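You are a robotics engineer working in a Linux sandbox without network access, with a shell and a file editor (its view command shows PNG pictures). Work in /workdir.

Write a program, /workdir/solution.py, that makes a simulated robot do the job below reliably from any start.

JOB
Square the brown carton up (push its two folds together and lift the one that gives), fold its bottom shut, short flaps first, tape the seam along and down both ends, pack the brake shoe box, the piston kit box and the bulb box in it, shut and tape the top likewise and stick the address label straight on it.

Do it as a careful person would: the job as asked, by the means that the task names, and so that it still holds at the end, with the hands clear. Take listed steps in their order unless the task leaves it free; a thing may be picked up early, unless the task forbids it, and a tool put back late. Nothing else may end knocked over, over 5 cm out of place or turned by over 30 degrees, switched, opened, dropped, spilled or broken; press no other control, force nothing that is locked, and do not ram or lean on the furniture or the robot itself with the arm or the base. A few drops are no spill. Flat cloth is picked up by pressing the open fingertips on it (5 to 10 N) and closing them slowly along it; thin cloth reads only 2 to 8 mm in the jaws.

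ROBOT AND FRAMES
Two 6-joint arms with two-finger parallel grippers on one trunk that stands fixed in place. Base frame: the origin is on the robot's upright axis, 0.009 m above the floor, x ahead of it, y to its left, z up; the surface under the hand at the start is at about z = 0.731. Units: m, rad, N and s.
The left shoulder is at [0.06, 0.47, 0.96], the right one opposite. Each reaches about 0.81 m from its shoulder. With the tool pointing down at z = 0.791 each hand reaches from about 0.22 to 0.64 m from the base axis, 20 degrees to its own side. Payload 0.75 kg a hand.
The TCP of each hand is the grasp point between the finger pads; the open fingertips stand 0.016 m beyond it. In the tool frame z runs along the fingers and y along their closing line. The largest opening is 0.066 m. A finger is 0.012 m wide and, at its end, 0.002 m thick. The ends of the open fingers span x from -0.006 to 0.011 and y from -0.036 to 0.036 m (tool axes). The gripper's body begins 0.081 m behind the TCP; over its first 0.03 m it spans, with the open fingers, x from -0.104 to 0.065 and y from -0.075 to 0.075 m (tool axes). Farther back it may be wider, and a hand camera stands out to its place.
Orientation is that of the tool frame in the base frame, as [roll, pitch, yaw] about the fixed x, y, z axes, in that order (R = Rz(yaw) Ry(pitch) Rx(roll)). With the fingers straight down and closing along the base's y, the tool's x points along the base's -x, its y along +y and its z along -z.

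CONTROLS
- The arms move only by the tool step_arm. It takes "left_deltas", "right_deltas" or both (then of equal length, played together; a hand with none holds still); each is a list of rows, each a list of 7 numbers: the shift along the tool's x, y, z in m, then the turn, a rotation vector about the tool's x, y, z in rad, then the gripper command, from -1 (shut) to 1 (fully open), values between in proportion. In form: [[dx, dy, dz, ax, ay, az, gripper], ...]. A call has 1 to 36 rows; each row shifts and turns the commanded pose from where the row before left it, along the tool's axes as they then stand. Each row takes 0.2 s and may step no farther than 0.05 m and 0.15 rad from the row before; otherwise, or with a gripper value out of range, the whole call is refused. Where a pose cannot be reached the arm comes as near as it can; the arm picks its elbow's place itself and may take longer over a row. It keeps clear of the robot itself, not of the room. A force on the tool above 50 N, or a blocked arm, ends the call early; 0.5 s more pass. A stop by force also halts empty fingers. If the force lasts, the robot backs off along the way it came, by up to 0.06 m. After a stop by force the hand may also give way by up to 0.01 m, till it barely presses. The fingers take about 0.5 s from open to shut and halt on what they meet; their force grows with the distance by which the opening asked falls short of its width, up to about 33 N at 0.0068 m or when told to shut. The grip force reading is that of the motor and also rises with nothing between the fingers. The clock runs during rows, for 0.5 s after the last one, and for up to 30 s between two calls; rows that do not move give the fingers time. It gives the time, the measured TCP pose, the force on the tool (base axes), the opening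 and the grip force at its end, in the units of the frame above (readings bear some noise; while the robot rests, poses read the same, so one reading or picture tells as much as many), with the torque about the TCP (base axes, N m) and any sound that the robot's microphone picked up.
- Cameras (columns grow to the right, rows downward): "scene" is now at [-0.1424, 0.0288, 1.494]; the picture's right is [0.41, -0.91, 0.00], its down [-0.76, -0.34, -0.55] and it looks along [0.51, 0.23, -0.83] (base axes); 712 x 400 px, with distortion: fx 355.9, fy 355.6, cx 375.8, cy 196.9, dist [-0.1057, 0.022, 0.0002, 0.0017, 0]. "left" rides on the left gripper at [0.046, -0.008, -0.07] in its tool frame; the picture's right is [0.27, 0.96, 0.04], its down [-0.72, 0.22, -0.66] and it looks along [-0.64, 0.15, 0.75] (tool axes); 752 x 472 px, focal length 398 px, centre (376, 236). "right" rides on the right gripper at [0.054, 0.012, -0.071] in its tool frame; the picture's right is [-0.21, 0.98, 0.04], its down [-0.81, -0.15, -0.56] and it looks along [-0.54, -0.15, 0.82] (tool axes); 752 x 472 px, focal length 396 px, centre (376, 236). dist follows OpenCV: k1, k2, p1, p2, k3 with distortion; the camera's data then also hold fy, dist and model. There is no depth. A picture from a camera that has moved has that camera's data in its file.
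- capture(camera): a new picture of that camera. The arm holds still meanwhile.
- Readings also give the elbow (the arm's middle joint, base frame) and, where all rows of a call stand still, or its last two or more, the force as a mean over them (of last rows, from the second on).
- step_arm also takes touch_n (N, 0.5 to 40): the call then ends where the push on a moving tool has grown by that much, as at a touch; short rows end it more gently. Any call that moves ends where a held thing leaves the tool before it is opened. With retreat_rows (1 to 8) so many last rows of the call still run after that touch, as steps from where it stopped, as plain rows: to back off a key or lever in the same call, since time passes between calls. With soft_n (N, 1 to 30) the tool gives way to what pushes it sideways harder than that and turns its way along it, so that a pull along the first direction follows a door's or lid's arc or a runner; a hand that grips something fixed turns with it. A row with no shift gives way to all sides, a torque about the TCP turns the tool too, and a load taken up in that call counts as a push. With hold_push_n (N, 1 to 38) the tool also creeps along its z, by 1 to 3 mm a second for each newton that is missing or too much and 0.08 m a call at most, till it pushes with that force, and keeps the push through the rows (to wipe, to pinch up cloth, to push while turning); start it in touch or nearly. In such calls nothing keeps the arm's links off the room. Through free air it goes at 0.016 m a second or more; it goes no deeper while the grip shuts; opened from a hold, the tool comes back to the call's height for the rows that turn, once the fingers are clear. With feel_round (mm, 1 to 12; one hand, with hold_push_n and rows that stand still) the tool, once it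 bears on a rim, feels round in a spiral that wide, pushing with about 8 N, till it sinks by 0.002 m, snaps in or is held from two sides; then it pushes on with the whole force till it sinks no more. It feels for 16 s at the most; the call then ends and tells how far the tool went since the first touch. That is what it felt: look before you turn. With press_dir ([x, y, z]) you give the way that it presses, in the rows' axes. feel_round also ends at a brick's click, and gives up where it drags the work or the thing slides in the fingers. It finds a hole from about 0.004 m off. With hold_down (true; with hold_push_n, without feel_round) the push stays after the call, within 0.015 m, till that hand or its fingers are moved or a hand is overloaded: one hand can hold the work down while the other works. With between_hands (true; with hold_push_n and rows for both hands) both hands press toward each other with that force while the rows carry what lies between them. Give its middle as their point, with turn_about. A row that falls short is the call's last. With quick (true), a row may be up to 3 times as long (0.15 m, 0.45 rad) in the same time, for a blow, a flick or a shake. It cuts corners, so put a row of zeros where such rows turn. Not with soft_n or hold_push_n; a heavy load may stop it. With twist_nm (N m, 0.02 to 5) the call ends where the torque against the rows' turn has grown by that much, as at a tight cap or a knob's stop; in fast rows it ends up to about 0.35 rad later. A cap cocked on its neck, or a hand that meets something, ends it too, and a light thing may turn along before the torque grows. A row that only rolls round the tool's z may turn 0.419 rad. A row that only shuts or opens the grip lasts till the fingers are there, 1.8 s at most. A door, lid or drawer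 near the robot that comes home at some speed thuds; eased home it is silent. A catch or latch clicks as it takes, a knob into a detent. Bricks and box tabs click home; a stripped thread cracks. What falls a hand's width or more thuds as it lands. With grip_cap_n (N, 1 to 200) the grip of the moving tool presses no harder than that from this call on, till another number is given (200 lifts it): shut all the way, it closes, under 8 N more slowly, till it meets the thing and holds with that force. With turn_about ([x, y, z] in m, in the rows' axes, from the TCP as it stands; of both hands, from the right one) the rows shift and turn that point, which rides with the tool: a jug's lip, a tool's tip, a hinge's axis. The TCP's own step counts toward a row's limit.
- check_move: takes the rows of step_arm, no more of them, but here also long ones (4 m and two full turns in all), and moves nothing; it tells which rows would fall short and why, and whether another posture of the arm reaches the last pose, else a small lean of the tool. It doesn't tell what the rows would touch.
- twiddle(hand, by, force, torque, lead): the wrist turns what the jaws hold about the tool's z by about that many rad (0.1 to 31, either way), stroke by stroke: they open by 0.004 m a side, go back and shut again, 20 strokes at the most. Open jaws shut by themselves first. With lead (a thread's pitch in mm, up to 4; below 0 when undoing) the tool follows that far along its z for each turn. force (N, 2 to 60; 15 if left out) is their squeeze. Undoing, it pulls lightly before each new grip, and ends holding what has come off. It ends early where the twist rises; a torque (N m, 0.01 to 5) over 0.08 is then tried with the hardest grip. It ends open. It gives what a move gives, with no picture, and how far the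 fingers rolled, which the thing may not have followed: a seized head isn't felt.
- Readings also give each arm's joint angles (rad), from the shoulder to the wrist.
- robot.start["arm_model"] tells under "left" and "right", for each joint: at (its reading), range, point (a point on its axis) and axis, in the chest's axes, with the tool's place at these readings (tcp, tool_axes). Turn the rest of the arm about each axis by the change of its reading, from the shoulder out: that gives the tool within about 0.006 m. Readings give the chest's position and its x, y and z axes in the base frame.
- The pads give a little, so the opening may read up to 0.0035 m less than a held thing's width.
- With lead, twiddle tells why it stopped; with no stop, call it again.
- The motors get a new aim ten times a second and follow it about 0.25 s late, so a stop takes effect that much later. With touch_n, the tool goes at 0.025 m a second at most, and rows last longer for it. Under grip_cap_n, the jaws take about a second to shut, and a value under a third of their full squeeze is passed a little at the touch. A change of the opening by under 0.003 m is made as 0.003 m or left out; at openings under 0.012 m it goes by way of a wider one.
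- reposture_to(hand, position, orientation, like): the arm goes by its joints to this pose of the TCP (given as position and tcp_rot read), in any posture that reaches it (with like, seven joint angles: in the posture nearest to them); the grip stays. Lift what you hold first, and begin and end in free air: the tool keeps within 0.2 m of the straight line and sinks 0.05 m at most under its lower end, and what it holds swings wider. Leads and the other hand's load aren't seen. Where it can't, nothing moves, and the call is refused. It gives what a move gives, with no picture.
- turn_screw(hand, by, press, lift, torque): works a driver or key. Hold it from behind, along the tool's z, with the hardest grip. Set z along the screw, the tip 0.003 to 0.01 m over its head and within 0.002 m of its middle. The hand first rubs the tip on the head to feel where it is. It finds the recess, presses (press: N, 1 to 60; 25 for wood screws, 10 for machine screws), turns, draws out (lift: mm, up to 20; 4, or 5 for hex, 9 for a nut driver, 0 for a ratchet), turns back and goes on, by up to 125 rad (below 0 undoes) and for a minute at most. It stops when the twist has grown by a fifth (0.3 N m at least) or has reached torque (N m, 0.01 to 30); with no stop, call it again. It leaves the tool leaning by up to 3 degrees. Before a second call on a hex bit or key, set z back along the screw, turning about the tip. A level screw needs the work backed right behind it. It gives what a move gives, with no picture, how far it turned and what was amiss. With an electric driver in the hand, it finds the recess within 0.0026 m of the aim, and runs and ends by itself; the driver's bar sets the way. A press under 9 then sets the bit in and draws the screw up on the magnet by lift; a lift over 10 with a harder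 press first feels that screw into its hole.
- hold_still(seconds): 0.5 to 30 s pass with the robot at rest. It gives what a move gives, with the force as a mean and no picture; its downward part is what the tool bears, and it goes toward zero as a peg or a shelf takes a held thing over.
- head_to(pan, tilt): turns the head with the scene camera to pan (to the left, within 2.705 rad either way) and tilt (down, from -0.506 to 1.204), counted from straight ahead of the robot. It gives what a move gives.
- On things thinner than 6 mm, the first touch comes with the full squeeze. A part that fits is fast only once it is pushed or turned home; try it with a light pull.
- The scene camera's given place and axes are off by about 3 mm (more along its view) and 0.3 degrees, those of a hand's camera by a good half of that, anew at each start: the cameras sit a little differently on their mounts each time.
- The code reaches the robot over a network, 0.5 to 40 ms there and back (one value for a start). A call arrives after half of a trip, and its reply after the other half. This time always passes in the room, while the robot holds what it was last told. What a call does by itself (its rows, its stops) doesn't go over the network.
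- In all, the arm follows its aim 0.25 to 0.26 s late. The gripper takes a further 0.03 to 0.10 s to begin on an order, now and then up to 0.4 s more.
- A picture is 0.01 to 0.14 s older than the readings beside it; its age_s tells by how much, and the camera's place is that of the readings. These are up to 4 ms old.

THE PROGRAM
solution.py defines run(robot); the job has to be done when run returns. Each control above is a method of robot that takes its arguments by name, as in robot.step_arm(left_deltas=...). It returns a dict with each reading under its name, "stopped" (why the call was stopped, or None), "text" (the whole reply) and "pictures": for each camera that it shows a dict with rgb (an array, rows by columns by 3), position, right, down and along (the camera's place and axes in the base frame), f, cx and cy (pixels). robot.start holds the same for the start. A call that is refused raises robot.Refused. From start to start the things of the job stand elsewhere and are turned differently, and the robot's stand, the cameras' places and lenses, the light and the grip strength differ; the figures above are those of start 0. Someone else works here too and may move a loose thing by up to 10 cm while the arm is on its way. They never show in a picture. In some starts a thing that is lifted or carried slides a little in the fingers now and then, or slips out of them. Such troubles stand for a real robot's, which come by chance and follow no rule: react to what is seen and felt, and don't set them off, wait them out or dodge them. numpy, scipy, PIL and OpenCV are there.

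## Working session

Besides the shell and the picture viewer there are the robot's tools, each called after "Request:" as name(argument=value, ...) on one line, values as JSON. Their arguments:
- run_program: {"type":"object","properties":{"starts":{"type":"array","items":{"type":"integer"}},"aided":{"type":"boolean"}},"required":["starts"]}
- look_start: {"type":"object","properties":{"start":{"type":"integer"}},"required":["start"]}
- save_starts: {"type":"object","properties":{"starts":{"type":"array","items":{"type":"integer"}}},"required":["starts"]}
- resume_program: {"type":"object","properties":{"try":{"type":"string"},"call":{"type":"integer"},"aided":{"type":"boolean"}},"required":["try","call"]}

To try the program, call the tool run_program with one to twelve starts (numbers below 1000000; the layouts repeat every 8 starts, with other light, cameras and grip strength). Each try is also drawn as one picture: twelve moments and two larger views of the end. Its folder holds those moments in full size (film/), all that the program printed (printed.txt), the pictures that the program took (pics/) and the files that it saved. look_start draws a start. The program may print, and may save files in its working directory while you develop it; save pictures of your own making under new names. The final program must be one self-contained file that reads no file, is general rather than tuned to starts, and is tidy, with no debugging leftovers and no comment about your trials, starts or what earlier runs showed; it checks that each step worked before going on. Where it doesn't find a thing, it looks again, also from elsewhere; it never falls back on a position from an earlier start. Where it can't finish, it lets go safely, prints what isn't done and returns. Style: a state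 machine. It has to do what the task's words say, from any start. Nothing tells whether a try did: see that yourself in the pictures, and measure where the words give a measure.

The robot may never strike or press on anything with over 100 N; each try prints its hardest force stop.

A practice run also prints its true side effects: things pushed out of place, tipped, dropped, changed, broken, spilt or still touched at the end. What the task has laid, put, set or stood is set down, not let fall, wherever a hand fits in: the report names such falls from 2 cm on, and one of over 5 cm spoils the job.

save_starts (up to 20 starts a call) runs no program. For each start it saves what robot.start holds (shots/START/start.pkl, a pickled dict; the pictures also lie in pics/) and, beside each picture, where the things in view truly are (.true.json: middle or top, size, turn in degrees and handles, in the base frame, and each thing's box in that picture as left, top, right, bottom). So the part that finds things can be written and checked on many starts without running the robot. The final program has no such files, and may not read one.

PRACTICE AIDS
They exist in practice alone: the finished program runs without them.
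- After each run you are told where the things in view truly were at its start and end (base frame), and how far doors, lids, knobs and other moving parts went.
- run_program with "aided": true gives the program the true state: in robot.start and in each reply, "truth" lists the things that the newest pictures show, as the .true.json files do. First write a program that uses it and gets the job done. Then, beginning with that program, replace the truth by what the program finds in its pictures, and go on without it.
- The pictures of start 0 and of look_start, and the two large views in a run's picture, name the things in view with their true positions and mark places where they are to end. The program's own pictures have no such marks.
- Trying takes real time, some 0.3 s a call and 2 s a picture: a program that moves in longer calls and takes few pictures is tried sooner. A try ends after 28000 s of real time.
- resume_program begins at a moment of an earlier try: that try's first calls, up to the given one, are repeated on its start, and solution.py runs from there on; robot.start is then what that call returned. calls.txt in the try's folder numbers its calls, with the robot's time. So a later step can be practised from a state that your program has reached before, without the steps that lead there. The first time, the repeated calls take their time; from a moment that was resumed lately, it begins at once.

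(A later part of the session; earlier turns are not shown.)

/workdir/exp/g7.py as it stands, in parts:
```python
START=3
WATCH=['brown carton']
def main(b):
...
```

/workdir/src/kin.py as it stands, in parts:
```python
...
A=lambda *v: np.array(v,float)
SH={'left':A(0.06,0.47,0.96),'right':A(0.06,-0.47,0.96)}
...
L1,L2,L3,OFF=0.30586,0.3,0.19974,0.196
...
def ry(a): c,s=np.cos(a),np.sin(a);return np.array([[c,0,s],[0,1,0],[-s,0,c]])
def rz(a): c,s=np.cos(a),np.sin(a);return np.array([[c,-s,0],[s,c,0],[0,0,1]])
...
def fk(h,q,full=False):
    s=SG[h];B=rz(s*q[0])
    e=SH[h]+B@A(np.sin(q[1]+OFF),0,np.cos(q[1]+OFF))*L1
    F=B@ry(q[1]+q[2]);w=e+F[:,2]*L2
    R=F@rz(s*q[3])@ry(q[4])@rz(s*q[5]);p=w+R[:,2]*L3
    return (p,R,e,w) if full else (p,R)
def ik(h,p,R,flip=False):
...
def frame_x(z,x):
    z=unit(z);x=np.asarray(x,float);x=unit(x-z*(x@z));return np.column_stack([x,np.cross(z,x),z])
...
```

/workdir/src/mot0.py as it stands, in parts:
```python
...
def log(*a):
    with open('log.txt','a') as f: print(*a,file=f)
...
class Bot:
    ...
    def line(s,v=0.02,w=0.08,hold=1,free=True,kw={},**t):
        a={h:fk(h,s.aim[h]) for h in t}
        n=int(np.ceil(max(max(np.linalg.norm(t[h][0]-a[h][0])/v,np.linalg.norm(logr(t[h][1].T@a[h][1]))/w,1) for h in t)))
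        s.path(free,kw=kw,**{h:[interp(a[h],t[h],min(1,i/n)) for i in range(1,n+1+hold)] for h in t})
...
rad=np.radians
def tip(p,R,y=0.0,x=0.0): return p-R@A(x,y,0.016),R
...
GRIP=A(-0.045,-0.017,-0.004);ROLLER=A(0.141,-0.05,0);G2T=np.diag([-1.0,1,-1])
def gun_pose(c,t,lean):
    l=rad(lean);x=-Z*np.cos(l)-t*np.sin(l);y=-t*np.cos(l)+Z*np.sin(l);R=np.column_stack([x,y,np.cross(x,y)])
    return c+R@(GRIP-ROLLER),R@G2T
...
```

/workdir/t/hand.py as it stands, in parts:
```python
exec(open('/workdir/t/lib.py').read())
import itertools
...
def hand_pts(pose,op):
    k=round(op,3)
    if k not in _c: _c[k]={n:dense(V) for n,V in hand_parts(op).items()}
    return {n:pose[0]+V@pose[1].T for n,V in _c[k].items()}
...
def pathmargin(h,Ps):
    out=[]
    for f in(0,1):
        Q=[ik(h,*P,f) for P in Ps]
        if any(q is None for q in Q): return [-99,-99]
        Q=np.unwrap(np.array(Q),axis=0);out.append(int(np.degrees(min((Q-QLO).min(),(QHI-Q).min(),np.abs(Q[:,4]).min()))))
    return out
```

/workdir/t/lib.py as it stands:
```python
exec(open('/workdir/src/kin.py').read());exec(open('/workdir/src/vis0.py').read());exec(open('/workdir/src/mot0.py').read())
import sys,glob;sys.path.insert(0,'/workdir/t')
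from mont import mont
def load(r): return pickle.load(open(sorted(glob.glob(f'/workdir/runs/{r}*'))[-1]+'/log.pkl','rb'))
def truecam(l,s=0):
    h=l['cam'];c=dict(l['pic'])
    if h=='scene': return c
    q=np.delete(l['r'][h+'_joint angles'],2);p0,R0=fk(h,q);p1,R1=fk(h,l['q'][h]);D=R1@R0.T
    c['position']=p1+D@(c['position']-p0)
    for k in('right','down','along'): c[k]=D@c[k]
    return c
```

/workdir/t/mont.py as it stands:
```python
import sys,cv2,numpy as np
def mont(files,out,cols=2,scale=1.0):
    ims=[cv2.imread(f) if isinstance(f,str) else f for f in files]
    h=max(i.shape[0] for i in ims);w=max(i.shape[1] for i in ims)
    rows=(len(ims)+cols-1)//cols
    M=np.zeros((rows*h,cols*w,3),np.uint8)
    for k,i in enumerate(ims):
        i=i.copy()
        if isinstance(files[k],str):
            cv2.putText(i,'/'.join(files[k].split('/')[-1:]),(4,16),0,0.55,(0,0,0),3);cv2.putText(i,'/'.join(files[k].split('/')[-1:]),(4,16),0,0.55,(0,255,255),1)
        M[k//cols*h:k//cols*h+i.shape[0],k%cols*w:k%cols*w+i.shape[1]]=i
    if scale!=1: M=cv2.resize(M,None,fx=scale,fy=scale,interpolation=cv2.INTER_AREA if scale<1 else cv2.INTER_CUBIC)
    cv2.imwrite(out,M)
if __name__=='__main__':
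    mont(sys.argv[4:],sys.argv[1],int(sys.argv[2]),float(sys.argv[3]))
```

View /workdir/t/a.png

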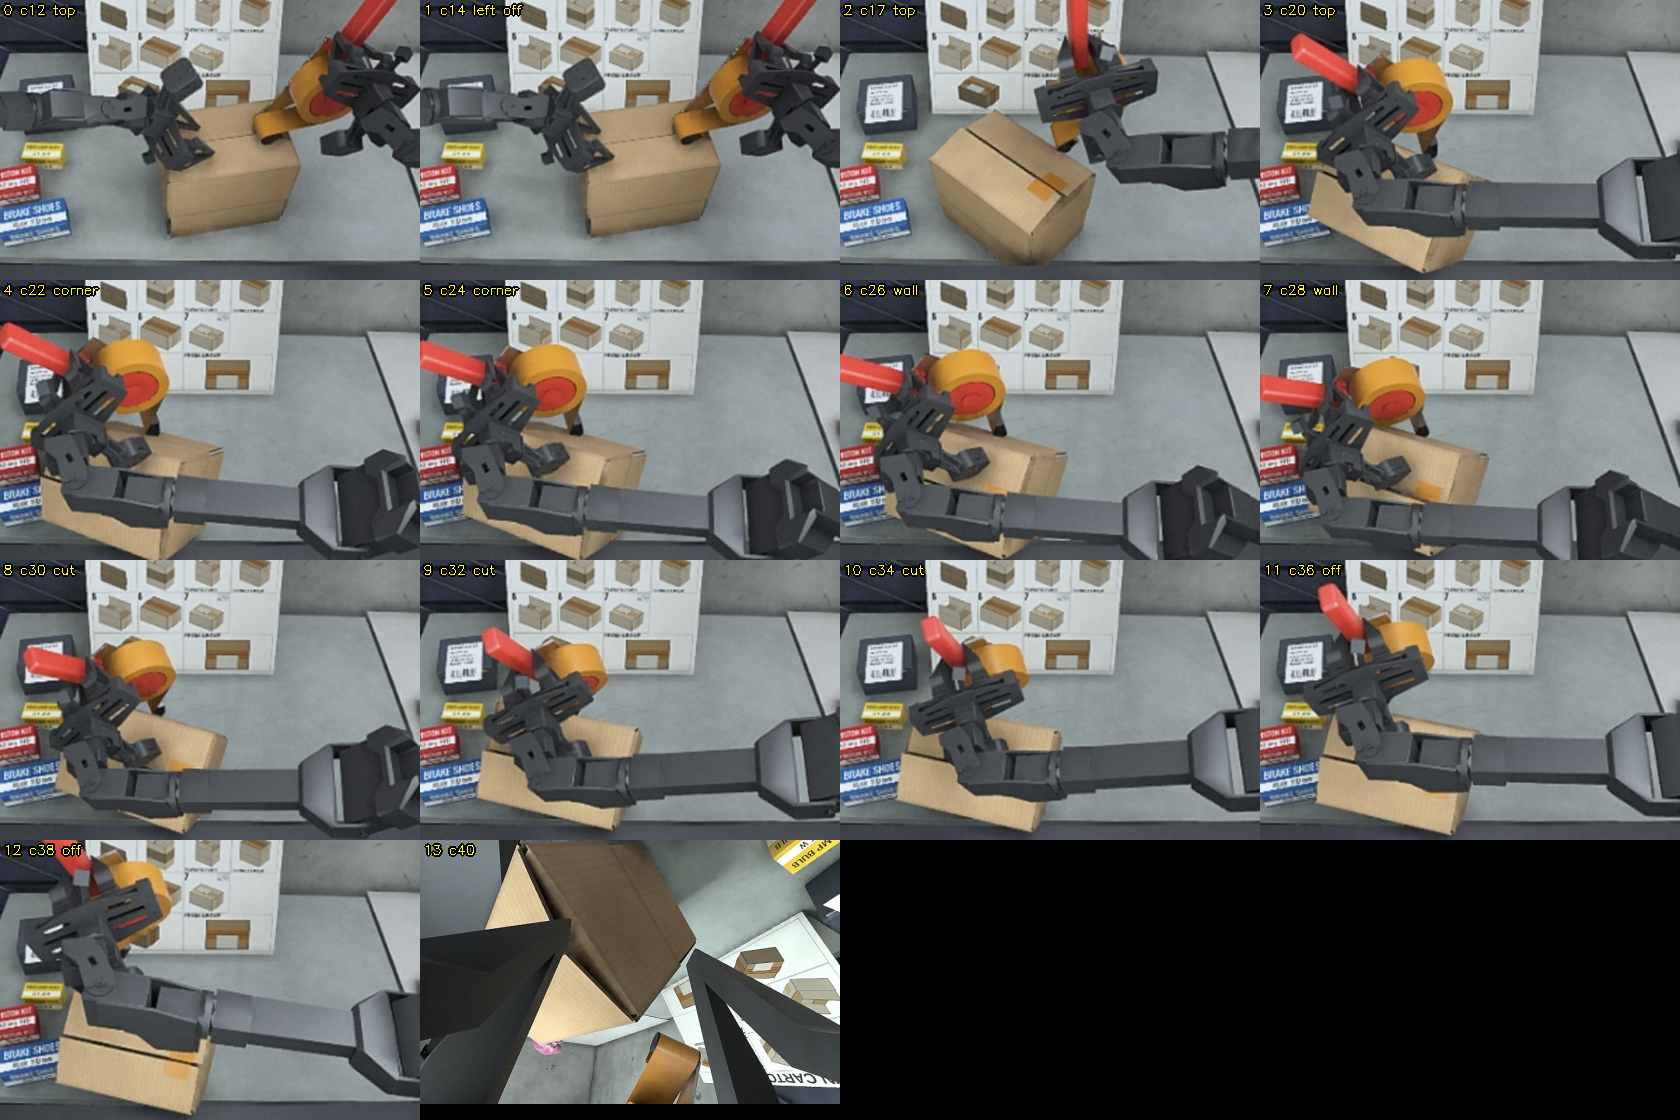

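```bash
cd /workdir
cat > t/lay.py <<'E'
exec(open('/workdir/t/lib.py').read())
import json
def things(s):
    T={}
    for f in glob.glob(f'/workdir/shots/{s}/pics/*.true.json'):
        for t in json.load(open(f))['things']: T[t['name']]=t
    return T
if __name__=='__main__':
    ims=[]
    for s in range(8):
        im=np.full((330,520,3),255,np.uint8);px=lambda p:(int(240-p[1]*400),int(370-p[0]*400))
        for x in np.arange(0.1,0.9,0.1): cv2.line(im,px((x,0.6)),px((x,-0.7)),(225,225,225));cv2.putText(im,'%.1f'%x,px((x,0.6)),0,0.35,(0,0,0))
        for y in np.arange(-0.6,0.6,0.1): cv2.line(im,px((0.1,y)),px((0.9,y)),(225,225,225) if abs(y)>0.01 else (150,150,150))
        cv2.line(im,px((0.17,0.6)),px((0.17,-0.7)),(0,0,0))
        for ss,th in((s,2),(s+8,1)):
            T=things(ss)
            for n,t in T.items():
                if 'size' not in t or 'inside' in n: continue
                R=rz(rad(t.get('yaw',0)));c=A(*t['centre']);h=A(*t['size'])/2
                col={'brake':(255,0,0),'pisto':(0,0,255),'bulb ':(0,200,200),'red t':(0,128,255),'brown':(40,80,130)}.get(n[:5],(90,90,90))
                cv2.polylines(im,[np.array([px(c+R@(h*k)) for k in([1,1,0],[1,-1,0],[-1,-1,0],[-1,1,0])])],True,col,th)
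                if 'gun' in n: cv2.circle(im,px(c+R@GRIP),4,col,-1)
        cv2.putText(im,str(s),(490,20),0,0.6,(0,0,0));ims.append(im)
    mont(ims,'/workdir/t/a.png',3)
    print(things(3)['carton leaflet'],things(3)['brown carton'],sorted({n for s in range(16) for n in things(s)}))
E
python3 t/lay.py
```

```text
Traceback (most recent call last):
  File "/workdir/t/lay.py", line 25, in <module>
    print(things(3)['carton leaflet'],things(3)['brown carton'],sorted({n for s in range(16) for n in things(s)}))
          ~~~~~~~~~^^^^^^^^^^^^^^^^^^
KeyError: 'carton leaflet'
```

View /workdir/t/a.png

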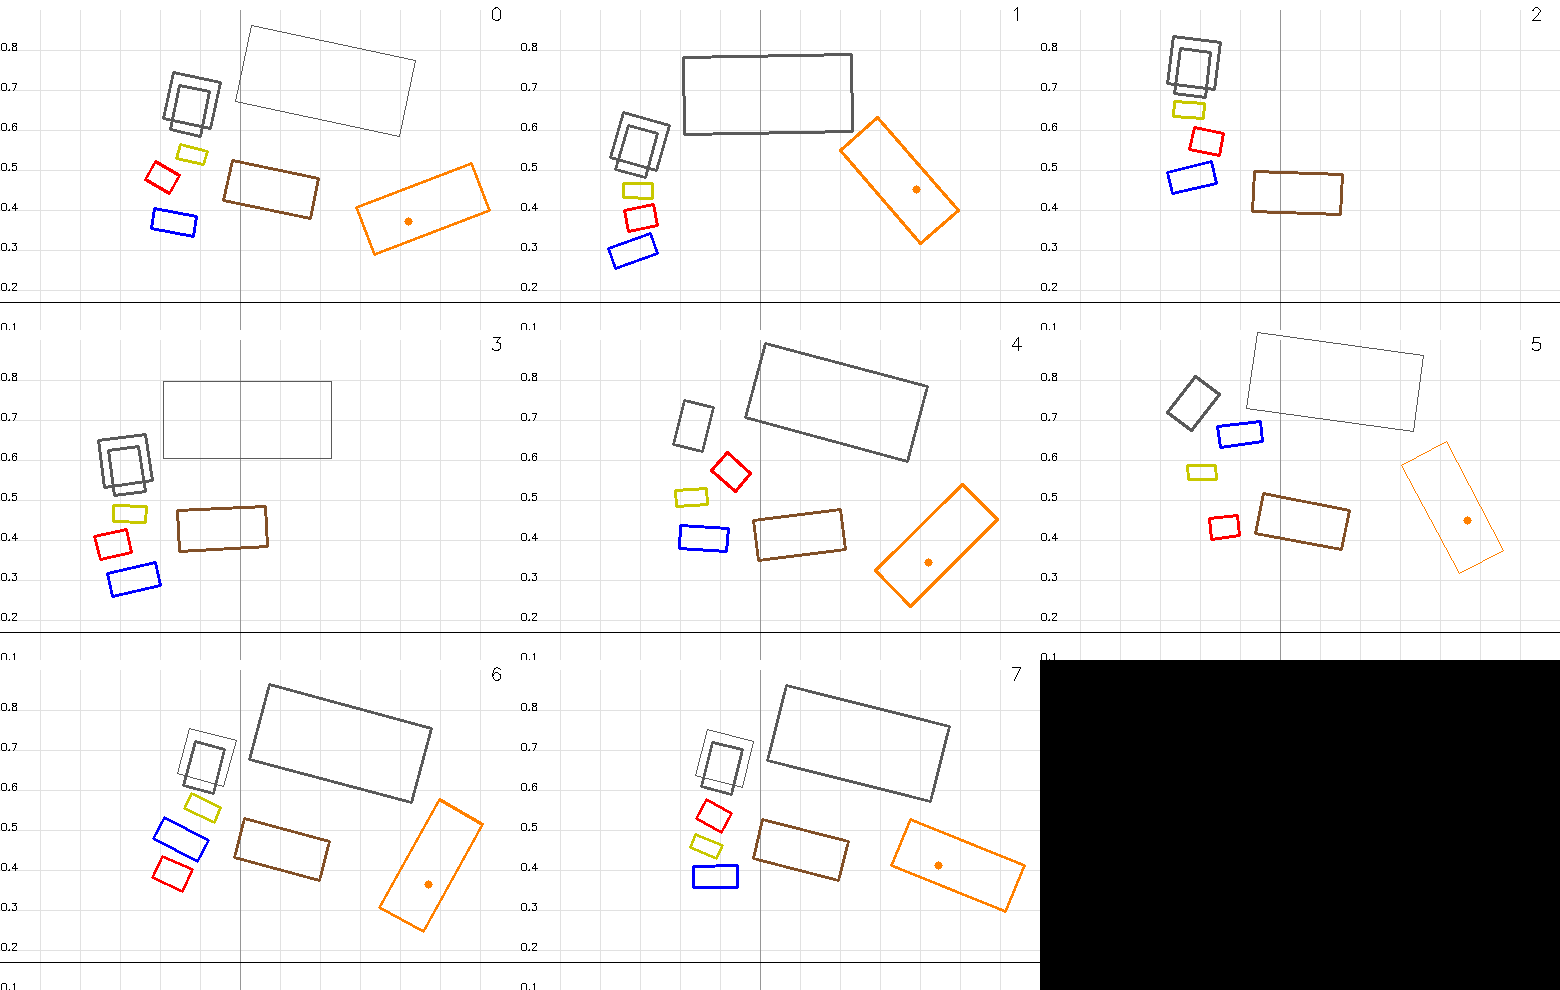

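```bash
cd /workdir; cat >> t/hand.py <<'E'
def seg(a,b,n=12): return a+(b-a)*np.linspace(0,1,n)[:,None]
def arm_pts(h,P,op):
    q=ik(h,*P)
    if q is None: return None
    p,R,e,w=fk(h,q,True);H=np.vstack(list(hand_pts(P,op).values()))[::9]
    X=np.vstack([seg(SH[h],e),seg(e,w),H]);r=np.r_[np.full(12,0.045),np.linspace(0.045,0.032,12),np.zeros(len(H))]
    return X,r
def gun_pts(c,t,lean):
    l=rad(lean);x=-Z*np.cos(l)-t*np.sin(l);y=-t*np.cos(l)+Z*np.sin(l);R=np.column_stack([x,y,np.cross(x,y)])
    P=[(0.033+0.0545*np.cos(a),0.008+0.0545*np.sin(a),z) for a in np.arange(0,6.3,0.4) for z in(-0.029,0.029)]+[(x,y,z) for x in np.arange(-0.153,-0.02,0.015) for y in(-0.03,-0.004) for z in(-0.015,0.015)]+[(0.141-0.14*s,-0.06+0.02*s,z) for s in np.linspace(0,1,8) for z in(-0.029,0.029)]
    P=c+(np.array(P)-ROLLER)@R.T;return P,np.zeros(len(P))
def gap(a,b):
    from scipy.spatial.distance import cdist
    return (cdist(a[0],b[0])-a[1][:,None]-b[1][None]).min()
def deck(a):
    q=np.c_[a[0][:,0]-0.17,a[0][:,2]-0.85];return (np.linalg.norm(np.maximum(q,0),axis=1)+np.minimum(q.max(1),0)-a[1])[6:].min()
def reach(h,P): return 0.606-np.linalg.norm(P[0]-P[1][:,2]*L3-SH[h])
E
cat > /tmp/a.py <<'E'
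exec(open('/workdir/t/hand.py').read())
for cx,cy in((0.38,-0.10),(0.41,-0.10)):
 for psi in(-90,-75,-60,-45):
  for gam in(0,20,35):
    u=rz(rad(psi))[:,0];w=np.cross(Z,u);out=[]
    for top in(0.925,0.84):
        c=A(cx,cy,top);path=[(150,20,-15),(126,-45,-15),(126,16,-15),(0,12,15),(-126,12,42),(-126,-15,52),(-126,-48,52),(-150,-45,30)]
        Ps=[gun_pose(c+u*a/1000+Z*z/1000,-u,l) for a,z,l in path];Ps=[(p,R@ry(-rad(gam))) for p,R in Ps]
        rm=min(reach('right',P) for P in Ps)
        if rm<0: out.append(f'reach {rm*1000:.0f}');continue
        RA=[arm_pts('right',P,0.022) for P in Ps];GP=[gun_pts(c+u*a/1000+Z*z/1000,-u,l) for a,z,l in path]
        best=(-9,)
        for lu in(-0.09,0):
          for az in(30,60,90):
            for tilt in(35,50):
                d=-u*np.cos(rad(az))+w*np.sin(rad(az));z=-d*np.sin(rad(tilt))-Z*np.cos(rad(tilt));P=tip(c+u*lu+w*0.06,frame_x(z,-Z)@rz(np.pi))
                if reach('left',P)<0.02: continue
                LA=arm_pts('left',P,0);best=max(best,(round(1000*min(gap(LA,o) for o in RA[3:]+GP[3:])),lu,az,tilt,round(1000*reach('left',P))))
        out.append(f"reach {rm*1000:.0f} jm {pathmargin('right',Ps)[0]} deck {min(deck(a) for a in RA)*1000:.0f} left {best}")
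    print(cx,cy,psi,gam,' | '.join(out))
E
python3 /tmp/a.py
```

```text
0.38 -0.1 -90 0 reach -35 | reach -29
0.38 -0.1 -90 20 reach -96 | reach -85
0.38 -0.1 -90 35 reach -142 | reach -128
0.38 -0.1 -75 0 reach 32 jm 16 deck 89 left (0, -0.09, 30, 50, 93) | reach 39 jm 8 deck 28 left (2, -0.09, 30, 50, 103)
0.38 -0.1 -75 20 reach -29 | reach -17
0.38 -0.1 -75 35 reach -77 | reach -62
0.38 -0.1 -60 0 reach 107 jm -81 deck 78 left (37, -0.09, 60, 50, 77) | reach 114 jm -74 deck 4 left (37, -0.09, 60, 50, 87)
0.38 -0.1 -60 20 reach 47 jm -77 deck 107 left (37, -0.09, 60, 50, 77) | reach 61 jm -103 deck 22 left (37, -0.09, 60, 50, 87)
0.38 -0.1 -60 35 reach -3 | reach 14 jm -69 deck 44 left (37, -0.09, 60, 50, 87)
0.38 -0.1 -45 0 reach 186 jm -67 deck 76 left (43, -0.09, 90, 50, 55) | reach 195 jm -58 deck -5 left (43, -0.09, 90, 50, 64)
0.38 -0.1 -45 20 reach 130 jm -78 deck 107 left (43, -0.09, 90, 50, 55) | reach 146 jm -93 deck 22 left (43, -0.09, 90, 50, 64)
0.38 -0.1 -45 35 reach 80 jm -57 deck 129 left (43, -0.09, 90, 50, 55) | reach 100 jm -72 deck 44 left (43, -0.09, 90, 50, 64)
0.41 -0.1 -90 0 reach -41 | reach -36
0.41 -0.1 -90 20 reach -103 | reach -92
0.41 -0.1 -90 35 reach -149 | reach -135
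0.41 -0.1 -75 0 reach 28 jm 12 deck 108 left (-9, -0.09, 30, 50, 69) | reach 34 jm 6 deck 38 left (2, -0.09, 30, 50, 79)
0.41 -0.1 -75 20 reach -33 | reach -21
0.41 -0.1 -75 35 reach -81 | reach -67
0.41 -0.1 -60 0 reach 104 jm -80 deck 89 left (37, -0.09, 60, 50, 53) | reach 112 jm -72 deck 18 left (37, -0.09, 60, 50, 63)
0.41 -0.1 -60 20 reach 46 jm -74 deck 107 left (37, -0.09, 60, 50, 53) | reach 59 jm -102 deck 22 left (37, -0.09, 60, 50, 63)
0.41 -0.1 -60 35 reach -4 | reach 13 jm -65 deck 47 left (37, -0.09, 60, 50, 63)
0.41 -0.1 -45 0 reach 185 jm -63 deck 81 left (43, -0.09, 90, 50, 32) | reach 194 jm -54 deck 10 left (43, -0.09, 90, 50, 41)
0.41 -0.1 -45 20 reach 131 jm -78 deck 107 left (43, -0.09, 90, 50, 32) | reach 147 jm -90 deck 22 left (43, -0.09, 90, 50, 41)
0.41 -0.1 -45 35 reach 81 jm -55 deck 129 left (43, -0.09, 90, 50, 32) | reach 101 jm -71 deck 44 left (43, -0.09, 90, 50, 41)
```

```bash
cd /workdir; cat > /tmp/a.py <<'E'
exec(open('/workdir/t/hand.py').read())
for cx,cy in((0.40,-0.10),(0.40,-0.06)):
 for psi in(-70,-65,-60,-50):
  for gam in(0,12):
    u=rz(rad(psi))[:,0];w=np.cross(Z,u);out=[]
    for top in(0.925,0.84):
      for l0 in(-25,-10,0):
        c=A(cx,cy,top);path=[(150,20,l0),(140,-45,l0),(126,16,l0),(60,12,0),(0,12,15),(-126,12,42),(-126,-15,52),(-126,-48,52),(-150,-45,30)]
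        Ps=[gun_pose(c+u*a/1000+Z*z/1000,-u,l) for a,z,l in path];Ps=[(p,R@ry(-rad(gam))) for p,R in Ps]
        out.append(pathmargin('right',Ps))
    print(cx,cy,psi,gam,out,np.degrees(ik('right',*Ps[1],1)).round())
E
python3 /tmp/a.py
```

```text
0.4 -0.1 -70 0 [[-88, -130], [2, -130], [14, 9], [-82, -118], [0, -118], [9, 2]] [ 33.  10. 141.  15. -62. 173.]
0.4 -0.1 -70 12 [[-103, -146], [-103, -146], [11, 11], [-98, -134], [-98, -134], [8, 7]] [ 33.   3. 139.  20. -41. 168.]
0.4 -0.1 -65 0 [[-84, -123], [-84, -123], [0, -1], [-77, -112], [-77, -112], [-2, -3]] [ 29.  12. 138.   5. -60. 178.]
0.4 -0.1 -65 12 [[-101, -139], [-101, -139], [6, 4], [-95, -127], [-95, -127], [0, -1]] [ 29.   5. 136.   6. -39. 176.]
0.4 -0.1 -60 0 [[-80, -118], [-80, -118], [-80, -118], [-72, -106], [-72, -106], [-72, -106]] [  25.   14.  135.   -5.  -59. -177.]
0.4 -0.1 -60 12 [[-98, -133], [-98, -133], [-98, -133], [-91, -120], [-91, -120], [-91, -120]] [  26.    7.  133.   -7.  -38. -175.]
0.4 -0.1 -50 0 [[-70, -107], [-70, -107], [-70, -107], [-61, -94], [-61, -94], [-61, -94]] [  20.   18.  127.  -24.  -57. -167.]
0.4 -0.1 -50 12 [[-92, -123], [-92, -123], [-92, -123], [-82, -109], [-82, -109], [-82, -109]] [  21.   12.  125.  -31.  -38. -159.]
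0.4 -0.06 -70 0 [[0, -142], [11, 0], [11, 11], [-2, -130], [3, -7], [3, 3]] [ 40.  13. 136.  23. -61. 168.]
0.4 -0.06 -70 12 [[-99, -99], [-99, -99], [-99, -99], [-99, -99], [-99, -99], [-99, -99]] [ 40.   6. 134.  30. -41. 161.]
0.4 -0.06 -65 0 [[-88, -133], [0, -133], [11, 7], [-82, -121], [-1, -121], [7, 1]] [ 36.  14. 134.  13. -59. 173.]
0.4 -0.06 -65 12 [[-105, -153], [-105, -153], [9, 9], [-99, -139], [-99, -139], [4, 4]] [ 36.   8. 131.  17. -38. 169.]
0.4 -0.06 -60 0 [[-84, -125], [-84, -125], [-4, -4], [-76, -113], [-76, -113], [-4, -4]] [ 32.  16. 131.   3. -57. 179.]
0.4 -0.06 -60 12 [[-102, -143], [-102, -143], [-1, -1], [-95, -130], [-95, -130], [-4, -4]] [ 32.   9. 129.   4. -36. 177.]
0.4 -0.06 -50 0 [[-74, -112], [-74, -112], [-74, -112], [-65, -100], [-65, -100], [-65, -100]] [  27.   20.  123.  -16.  -54. -170.]
0.4 -0.06 -50 12 [[-96, -130], [-96, -130], [-96, -130], [-86, -116], [-86, -116], [-86, -116]] [  27.   14.  121.  -23.  -35. -164.]
```

```bash
cd /workdir; cat > /tmp/a.py <<'E'
exec(open('/workdir/t/hand.py').read())
G2T=np.diag([1.0,-1,-1]);GRIP=A(-0.055,-0.017,-0.004)
for cx,cy in((0.38,-0.10),(0.41,-0.10),(0.41,-0.06)):
 for psi in(-70,-60,-50,-35):
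  for gam in(0,15):
    u=rz(rad(psi))[:,0];w=np.cross(Z,u);out=[]
    for top in(0.925,0.84):
        c=A(cx,cy,top);path=[(150,20,-30),(126,-45,-30),(126,16,-30),(0,12,15),(-126,12,42),(-126,-15,52),(-126,-48,52),(-150,-45,30)]
        Ps=[gun_pose(c+u*a/1000+Z*z/1000,-u,l) for a,z,l in path];Ps=[(p,R@ry(rad(gam))) for p,R in Ps]
        rm=min(reach('right',P) for P in Ps)
        if rm<0: out.append(f'reach {rm*1000:.0f}');continue
        RA=[arm_pts('right',P,0.022) for P in Ps];GP=[gun_pts(c+u*a/1000+Z*z/1000,-u,l) for a,z,l in path]
        best=(-9,)
        for lu in(-0.09,0):
          for az in(30,60,75,90):
            for tilt in(35,):
                d=-u*np.cos(rad(az))+w*np.sin(rad(az));z=-d*np.sin(rad(tilt))-Z*np.cos(rad(tilt));P=tip(c+u*lu+w*0.06,frame_x(z,-Z)@rz(np.pi))
                if reach('left',P)<0.02: continue
                LA=arm_pts('left',P,0);best=max(best,(round(1000*min(gap(LA,o) for o in RA[3:]+GP[3:])),lu,az,tilt,round(1000*reach('left',P))))
        out.append(f"reach {rm*1000:.0f} jm {pathmargin('right',Ps)[1]} deck {min(deck(a) for a in RA)*1000:.0f} left {best}")
    print(cx,cy,psi,gam,' | '.join(out))
E
python3 /tmp/a.py
```

```text
0.38 -0.1 -70 0 reach 48 jm 21 deck 103 left (1, -0.09, 30, 35, 84) | reach 56 jm 13 deck 24 left (17, -0.09, 60, 35, 39)
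0.38 -0.1 -70 15 reach 3 jm -86 deck 115 left (1, -0.09, 30, 35, 84) | reach 15 jm 5 deck 35 left (17, -0.09, 60, 35, 39)
0.38 -0.1 -60 0 reach 99 jm 32 deck 100 left (24, -0.09, 75, 35, 30) | reach 108 jm 23 deck 15 left (24, -0.09, 75, 35, 44)
0.38 -0.1 -60 15 reach 55 jm -85 deck 113 left (24, -0.09, 75, 35, 30) | reach 68 jm 19 deck 28 left (24, -0.09, 75, 35, 44)
0.38 -0.1 -50 0 reach 152 jm 31 deck 100 left (29, -0.09, 90, 35, 32) | reach 162 jm 30 deck 15 left (29, -0.09, 90, 35, 47)
0.38 -0.1 -50 15 reach 110 jm -85 deck 113 left (29, -0.09, 90, 35, 32) | reach 125 jm 28 deck 28 left (29, -0.09, 90, 35, 47)
0.38 -0.1 -35 0 reach 147 jm 26 deck 100 left (29, -0.09, 90, 35, 78) | reach 165 jm 35 deck 15 left (29, -0.09, 90, 35, 94)
0.38 -0.1 -35 15 reach 110 jm 1 deck 113 left (29, -0.09, 90, 35, 78) | reach 134 jm 18 deck 28 left (29, -0.09, 90, 35, 94)
0.41 -0.1 -70 0 reach 45 jm 20 deck 112 left (-9, -0.09, 30, 35, 62) | reach 53 jm 12 deck 50 left (0, -0.09, 30, 35, 78)Traceback (most recent call last):
  File "/tmp/a.py", line 19, in <module>
    LA=arm_pts('left',P,0);best=max(best,(round(1000*min(gap(LA,o) for o in RA[3:]+GP[3:])),lu,az,tilt,round(1000*reach('left',P))))
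                                                     ~~~^^^^^^^^^^^^^^^^^^^^^^^^^^^^^^^^^^
  File "/tmp/a.py", line 19, in <genexpr>
    LA=arm_pts('left',P,0);best=max(best,(round(1000*min(gap(LA,o) for o in RA[3:]+GP[3:])),lu,az,tilt,round(1000*reach('left',P))))
                                                         ~~~^^^^^^
  File "<string>", line 58, in gap
TypeError: 'NoneType' object is not subscriptable
```

```bash
cd /workdir
for f in f1 f2 f8 f9 g3; do echo "#### $f"; cat exp/$f.py; done; python3 - <<'E'
import pickle,glob
L=pickle.load(open(glob.glob('/workdir/runs/042*')[0]+'/log.pkl','rb'))
for t in L[-1]['truth'][:9]: print({k:v for k,v in t.items() if k!='box'})
print(L[-1]['r'].keys())
E
```

```text
#### f1
START=3
def main(b):
    b.head(0,0.95);b.g['left']=b.g['right']=0.6;zt=0.7327
    o=A(0.428,0.043,zt);u=rz(rad(-86.8))[:,0]
    def L(z,d,t=20): t=rad(t);return tip(o-u*(0.11+d)+Z*z,frame_x(u*np.sin(t)-Z*np.cos(t),-u),x=-0.004)
    def Rr(z,d,t=25): t=rad(t);return tip(o+u*(0.26+d)+Z*z,frame_x(-u*np.sin(t)-Z*np.cos(t),u),x=-0.002)
    b.joints(left=L(0.06,0.01),right=Rr(0.06,0.012))
    b.line(left=L(0.02,0.008),right=Rr(0.025,0.008),v=0.01)
    b.line(left=L(0.002,0.006),right=Rr(0.011,0.006),v=0.005);b.fine(right=Rr(0.011,0.006));dz=0;z=0.011
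    for d in (-0.004,-0.012,-0.02,-0.03,-0.04,-0.048):
        b.line(right=Rr(z+dz,d),v=0.005,free=False);dz+=0.7*(Rr(z,d)[0]-b.pose('right')[0])[2]
    b.line(right=Rr(0.045,-0.048),v=0.005,free=False);b.snap('up')
    o=o-u*0.01
    sh=lambda th:np.interp(th,[24,70],[0,0.09])
    def RR(th):
        r=0.15-np.interp(th,[12,24,60,80,95,120],[0.036,0.014,0.004,0.002,0.004,0.002])
        return Rr(0.004+r*np.sin(rad(th))+np.interp(th,[12,50],[0.02,0.0]),sh(th)+r*np.cos(rad(th))-0.15,np.interp(th,[20,60,90,135],[25,30,25,15]))
    def LL(th):
        z=np.interp(th,[12,24,50,96],[0.002,0.009,0.009,0.03])
        return L(z,-sh(th)+np.interp(th,[12,24,50,80,96],[-0.004,0,0.003,0.002,0.008]),np.interp(th,[40,96],[20,56]))
    def arc(a,c):
        T=np.linspace(a,c,int(abs(c-a)/2)+1)[1:]
        b.path(False,right=[RR(th) for th in T],**({'left':[LL(th) for th in T]} if c<100 else {}));b.snap(str(c))
    arc(12,24);arc(24,50);arc(50,75);arc(75,96)
    b.line(left=L(0.05,-0.05,56),v=0.01);b.line(left=L(0.2,0.14,40));b.snap('left out')
    arc(96,120);arc(120,145)
    p,R=b.pose('right');b.line(right=(p+Z*0.09+u*0.05,R),v=0.008,hold=8);b.snap('rel')
#### f2
START=3
WATCH=['left wall','right wall','brown carton']
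def main(b):
    b.g['left']=b.g['right']=0.3;zt=0.7327
    c=A(0.4445-0.012,-0.03,zt+0.079+0.03);W=A(0.38,-0.07,zt+0.012)+rz(rad(20))[:,0]*0.03
    def C(*a):
        P=clamp(*a);e=rv(rz(rad(a[1]))[:,0]*rad(a[2]))@Z;P['right']=(P['right'][0]+e*0.005,P['right'][1]);return P
    b.joints(**C(c+Z*0.15,-88,0,15,0.08));b.line(**C(c,-88,0,15,0.025));b.line(**C(c,-88,0,15,0.008));b.snap('pre')
    for d in (-0.008,):
        b.line(**C(c,-88,0,15,d),v=0.003,free=False);b.snap(str(d))
    S=[(c,-88,0,15,-0.008),(c+A(-0.03,0,0.095),-88,0,15,-0.008),(W+Z*0.174,-70,-90,10,-0.008),(W+Z*0.1265,-70,-90,10,-0.008),(W+Z*0.1265,-70,-90,10,0.02)]
    for a,e,n in zip(S,S[1:],(8,20,8,8)):
        sweep(b,lambda s:C(*mix(a,e,s)),n);b.snap()
        if b.T['back wall']['centre'][2]<0.95 and a is S[0]: break
#### f8
START=3
WATCH=['brown carton']
def shut(b,c,u):
    w=np.cross(Z,u)   # c: centre of the plane of the long hinges
    def S(al,out=0.0,up=0.0,r=0.045):
        P={}
        for h in SH:
            n=-SG[h]*u;t=rad(np.interp(al,[0,45,90,120,145],[35,40,48,68,86]));a=rad(al)
            R=rv(u*rad(8))@frame_x(n*np.cos(t)-Z*np.sin(t),-w)
            P[h]=tip(c+Z*(up-0.004)-n*0.112+(Z*np.cos(a)+n*np.sin(a))*r+(Z*np.sin(a)-n*np.cos(a))*(0.003+out)+w*0.015,R,x=0.004)
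        return P
    b.g['left']=b.g['right']=-1
    b.joints(**S(0,0.06,0.02));b.line(**S(0,0.01));b.snap('pre')
    for a,e in ((0,45),(45,90),(90,120),(120,135),(135,150)): sweep(b,lambda s:S(a+(e-a)*s),(e-a)//5);b.snap(str(e))
    sweep(b,lambda s:S(150-85*s,0.01*s),12);b.line(**S(65,0.01,0.1));b.snap('rel')
def main(b): shut(b,A(0.3745,-0.074,0.9095),rz(rad(-70))[:,0])
#### f9
START=3
WATCH=['brown carton']
def shut(b,c,u):
    w=np.cross(Z,u)   # c: centre of the plane of the long hinges
    def F(al,back=0.0,r=0.045):
        t=rad(22);Q=rv(u*rad(al));R=Q@frame_x(-u*np.cos(t)-Z*np.sin(t),Z)
        return dict(right=tip(c+w*0.077+Q@Z*r+u*0.083-R[:,2]*back,R,x=0.004))
    def H(up):
        t=rad(67);R=rv(u*rad(14))@frame_x(u*np.cos(t)-Z*np.sin(t),-w)
        return tip(c-Z*0.014+u*0.052+w*0.012+Z*up-u*max(0,up-0.05)*0.8,R,x=0.004,y=0.035*np.sign(R[:,1]@u))
    b.g['right']=0.2;b.g['left']=1
    p,R=F(0,0.06)['right']
    b.joints(right=(p+Z*0.06+u*0.03,R));b.line(right=(p,R),left=H(0.14));b.line(**F(0),left=H(0.05));b.fine(**F(0),left=H(0.05));b.snap('pre')
    b.grip(right=-1,kw=dict(grip_cap_n=15));b.snap('pinch')
    b.line(left=H(0),v=0.005,free=False);b.snap('held')
    for a,e in ((0,18),(18,36),(36,50),(50,65),(65,80)):
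        sweep(b,lambda s:F(a+(e-a)*s),(e-a)//4);b.snap(str(e))
        if e==36: b.line(left=H(0.05),v=0.005);b.line(left=H(0.14));b.snap('out')
        if b.T['back bottom flap']['now']<e-28: return
    def N(al,out=0.0,up=0.0,r=0.045):
        t=rad(45);Q=rv(-u*rad(al));R=rv(u*rad(np.interp(al,[60,85],[15,0])))@frame_x(u*np.cos(t)-Z*np.sin(t),-Z)
        return dict(left=tip(c+Z*up-w*0.077+Q@(Z*r-w*(0.002+out))-u*0.04,R,x=0.009,y=-0.034))
    b.line(**N(0,0.025,0.07));b.line(**N(0,0.02));b.snap('pre2')
    for a,e in ((0,40),(40,75)): sweep(b,lambda s:N(a+(e-a)*s),(e-a)//4);b.snap(str(e))
    sweep(b,lambda s:F(80-8*s),3);b.grip(right=-0.6);b.line(**F(72,0.07));b.snap('rel')
    sweep(b,lambda s:N(75+30*s),6);b.snap('shut')
def main(b): shut(b,A(0.373,-0.075,0.9095),rz(rad(-70))[:,0])
#### g3
START=3
WATCH=['brown carton','red tape gun']
def main(b):
    b.g['left']=1;b.g['right']=1
    u=rz(rad(-79))[:,0];p,R=b.pose('left')
    for dz,g in ((0.025,0.85),(0.035,0.75),(0.045,0.75)):
        b.g['left']=g;b.line(left=(p-Z*dz,R),v=0.005,free=False);b.snap(str(dz))
    G=rz(rad(-6));o=A(0.512,-0.348,0.762);g=o+G@GRIP;R=G@G2T
    p,Q=b.pose('right');b.line(right=(p+A(0,-0.08,0.06),Q))
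    for Q in (ry(rad(10))@R,rx(rad(45))@R,rx(rad(-25))@R):
        b.joints(right=view('right',o+G@A(0.09,-0.02,0),Q,0.2));b.shot('right')
    b.g['right']=0.4
    b.joints(right=(g+Z*0.1,R))
    b.line(right=(g,R),v=0.015);b.fine(right=(g,R));b.grip(6,right=-1,kw=dict(grip_cap_n=200));b.snap('grip')
    b.line(right=(g+Z*0.04,R),v=0.005);b.line(right=(g+Z*0.25,R),v=0.015);b.snap('lift')
{'name': 'brown carton', 'centre': [0.302, -0.099, 0.859], 'size': [0.22, 0.101, 0.004], 'yaw': -79.0, 'tilt': 90, 'foot_top_z': [0.809, 0.91]}
{'name': 'brake shoe box', 'centre': [0.302, 0.265, 0.755], 'size': [0.124, 0.059, 0.045], 'yaw': -77.0, 'tilt': 0, 'foot_top_z': [0.733, 0.778]}
{'name': 'brown carton inside', 'top': [0.378, -0.085, 0.904], 'size': [0.208, 0.138], 'yaw': -79.0}
{'name': 'piston kit box', 'centre': [0.388, 0.317, 0.757], 'size': [0.081, 0.059, 0.048], 'yaw': -77.0, 'tilt': 0, 'foot_top_z': [0.733, 0.781]}
{'name': 'bulb box', 'centre': [0.465, 0.276, 0.753], 'size': [0.081, 0.041, 0.041], 'yaw': -92.0, 'tilt': 0, 'foot_top_z': [0.733, 0.774]}
{'name': 'address label', 'centre': [0.573, 0.283, 0.808], 'size': [0.076, 0.114, 0.0], 'yaw': -82.0, 'tilt': 0, 'foot_top_z': [0.807, 0.809]}
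{'name': 'brown carton left bottom flap', 'centre': [0.363, -0.016, 0.906], 'handles': [[0.391, -0.042, 0.906]], 'moves': 'turns', 'axis': [0.99, 0.14, 0.0], 'pivot': [0.358, 0.022, 0.906], 'now': 90.0, 'shut_open': [90.0, 0.0]}
{'name': 'brown carton front bottom flap', 'centre': [0.34, -0.092, 0.91], 'handles': [[0.363, -0.051, 0.91]], 'moves': 'turns', 'axis': [-0.18, 0.98, 0.0], 'pivot': [0.302, -0.099, 0.91], 'now': 90.3, 'shut_open': [90.0, 0.0]}
{'name': 'brown carton back bottom flap', 'centre': [0.417, -0.084, 0.91], 'handles': [[0.394, -0.125, 0.91]], 'moves': 'turns', 'axis': [0.18, -0.98, 0.0], 'pivot': [0.454, -0.077, 0.91], 'now': 90.3, 'shut_open': [90.0, 0.0]}
dict_keys(['stopped', 'text', 'time_s', 'left_position', 'left_tcp_rot', 'left_force', 'left_wrist_torque', 'left_gripper_width', 'left_gripper_force', 'left_joint angles', 'left_elbow', 'right_position', 'right_tcp_rot', 'right_force', 'right_wrist_torque', 'right_gripper_width', 'right_gripper_force', 'right_joint angles', 'right_elbow', "right joints allow a turn about the tool's z of", 'chest position', 'chest axes', 'head pan, tilt', 'truth'])
```

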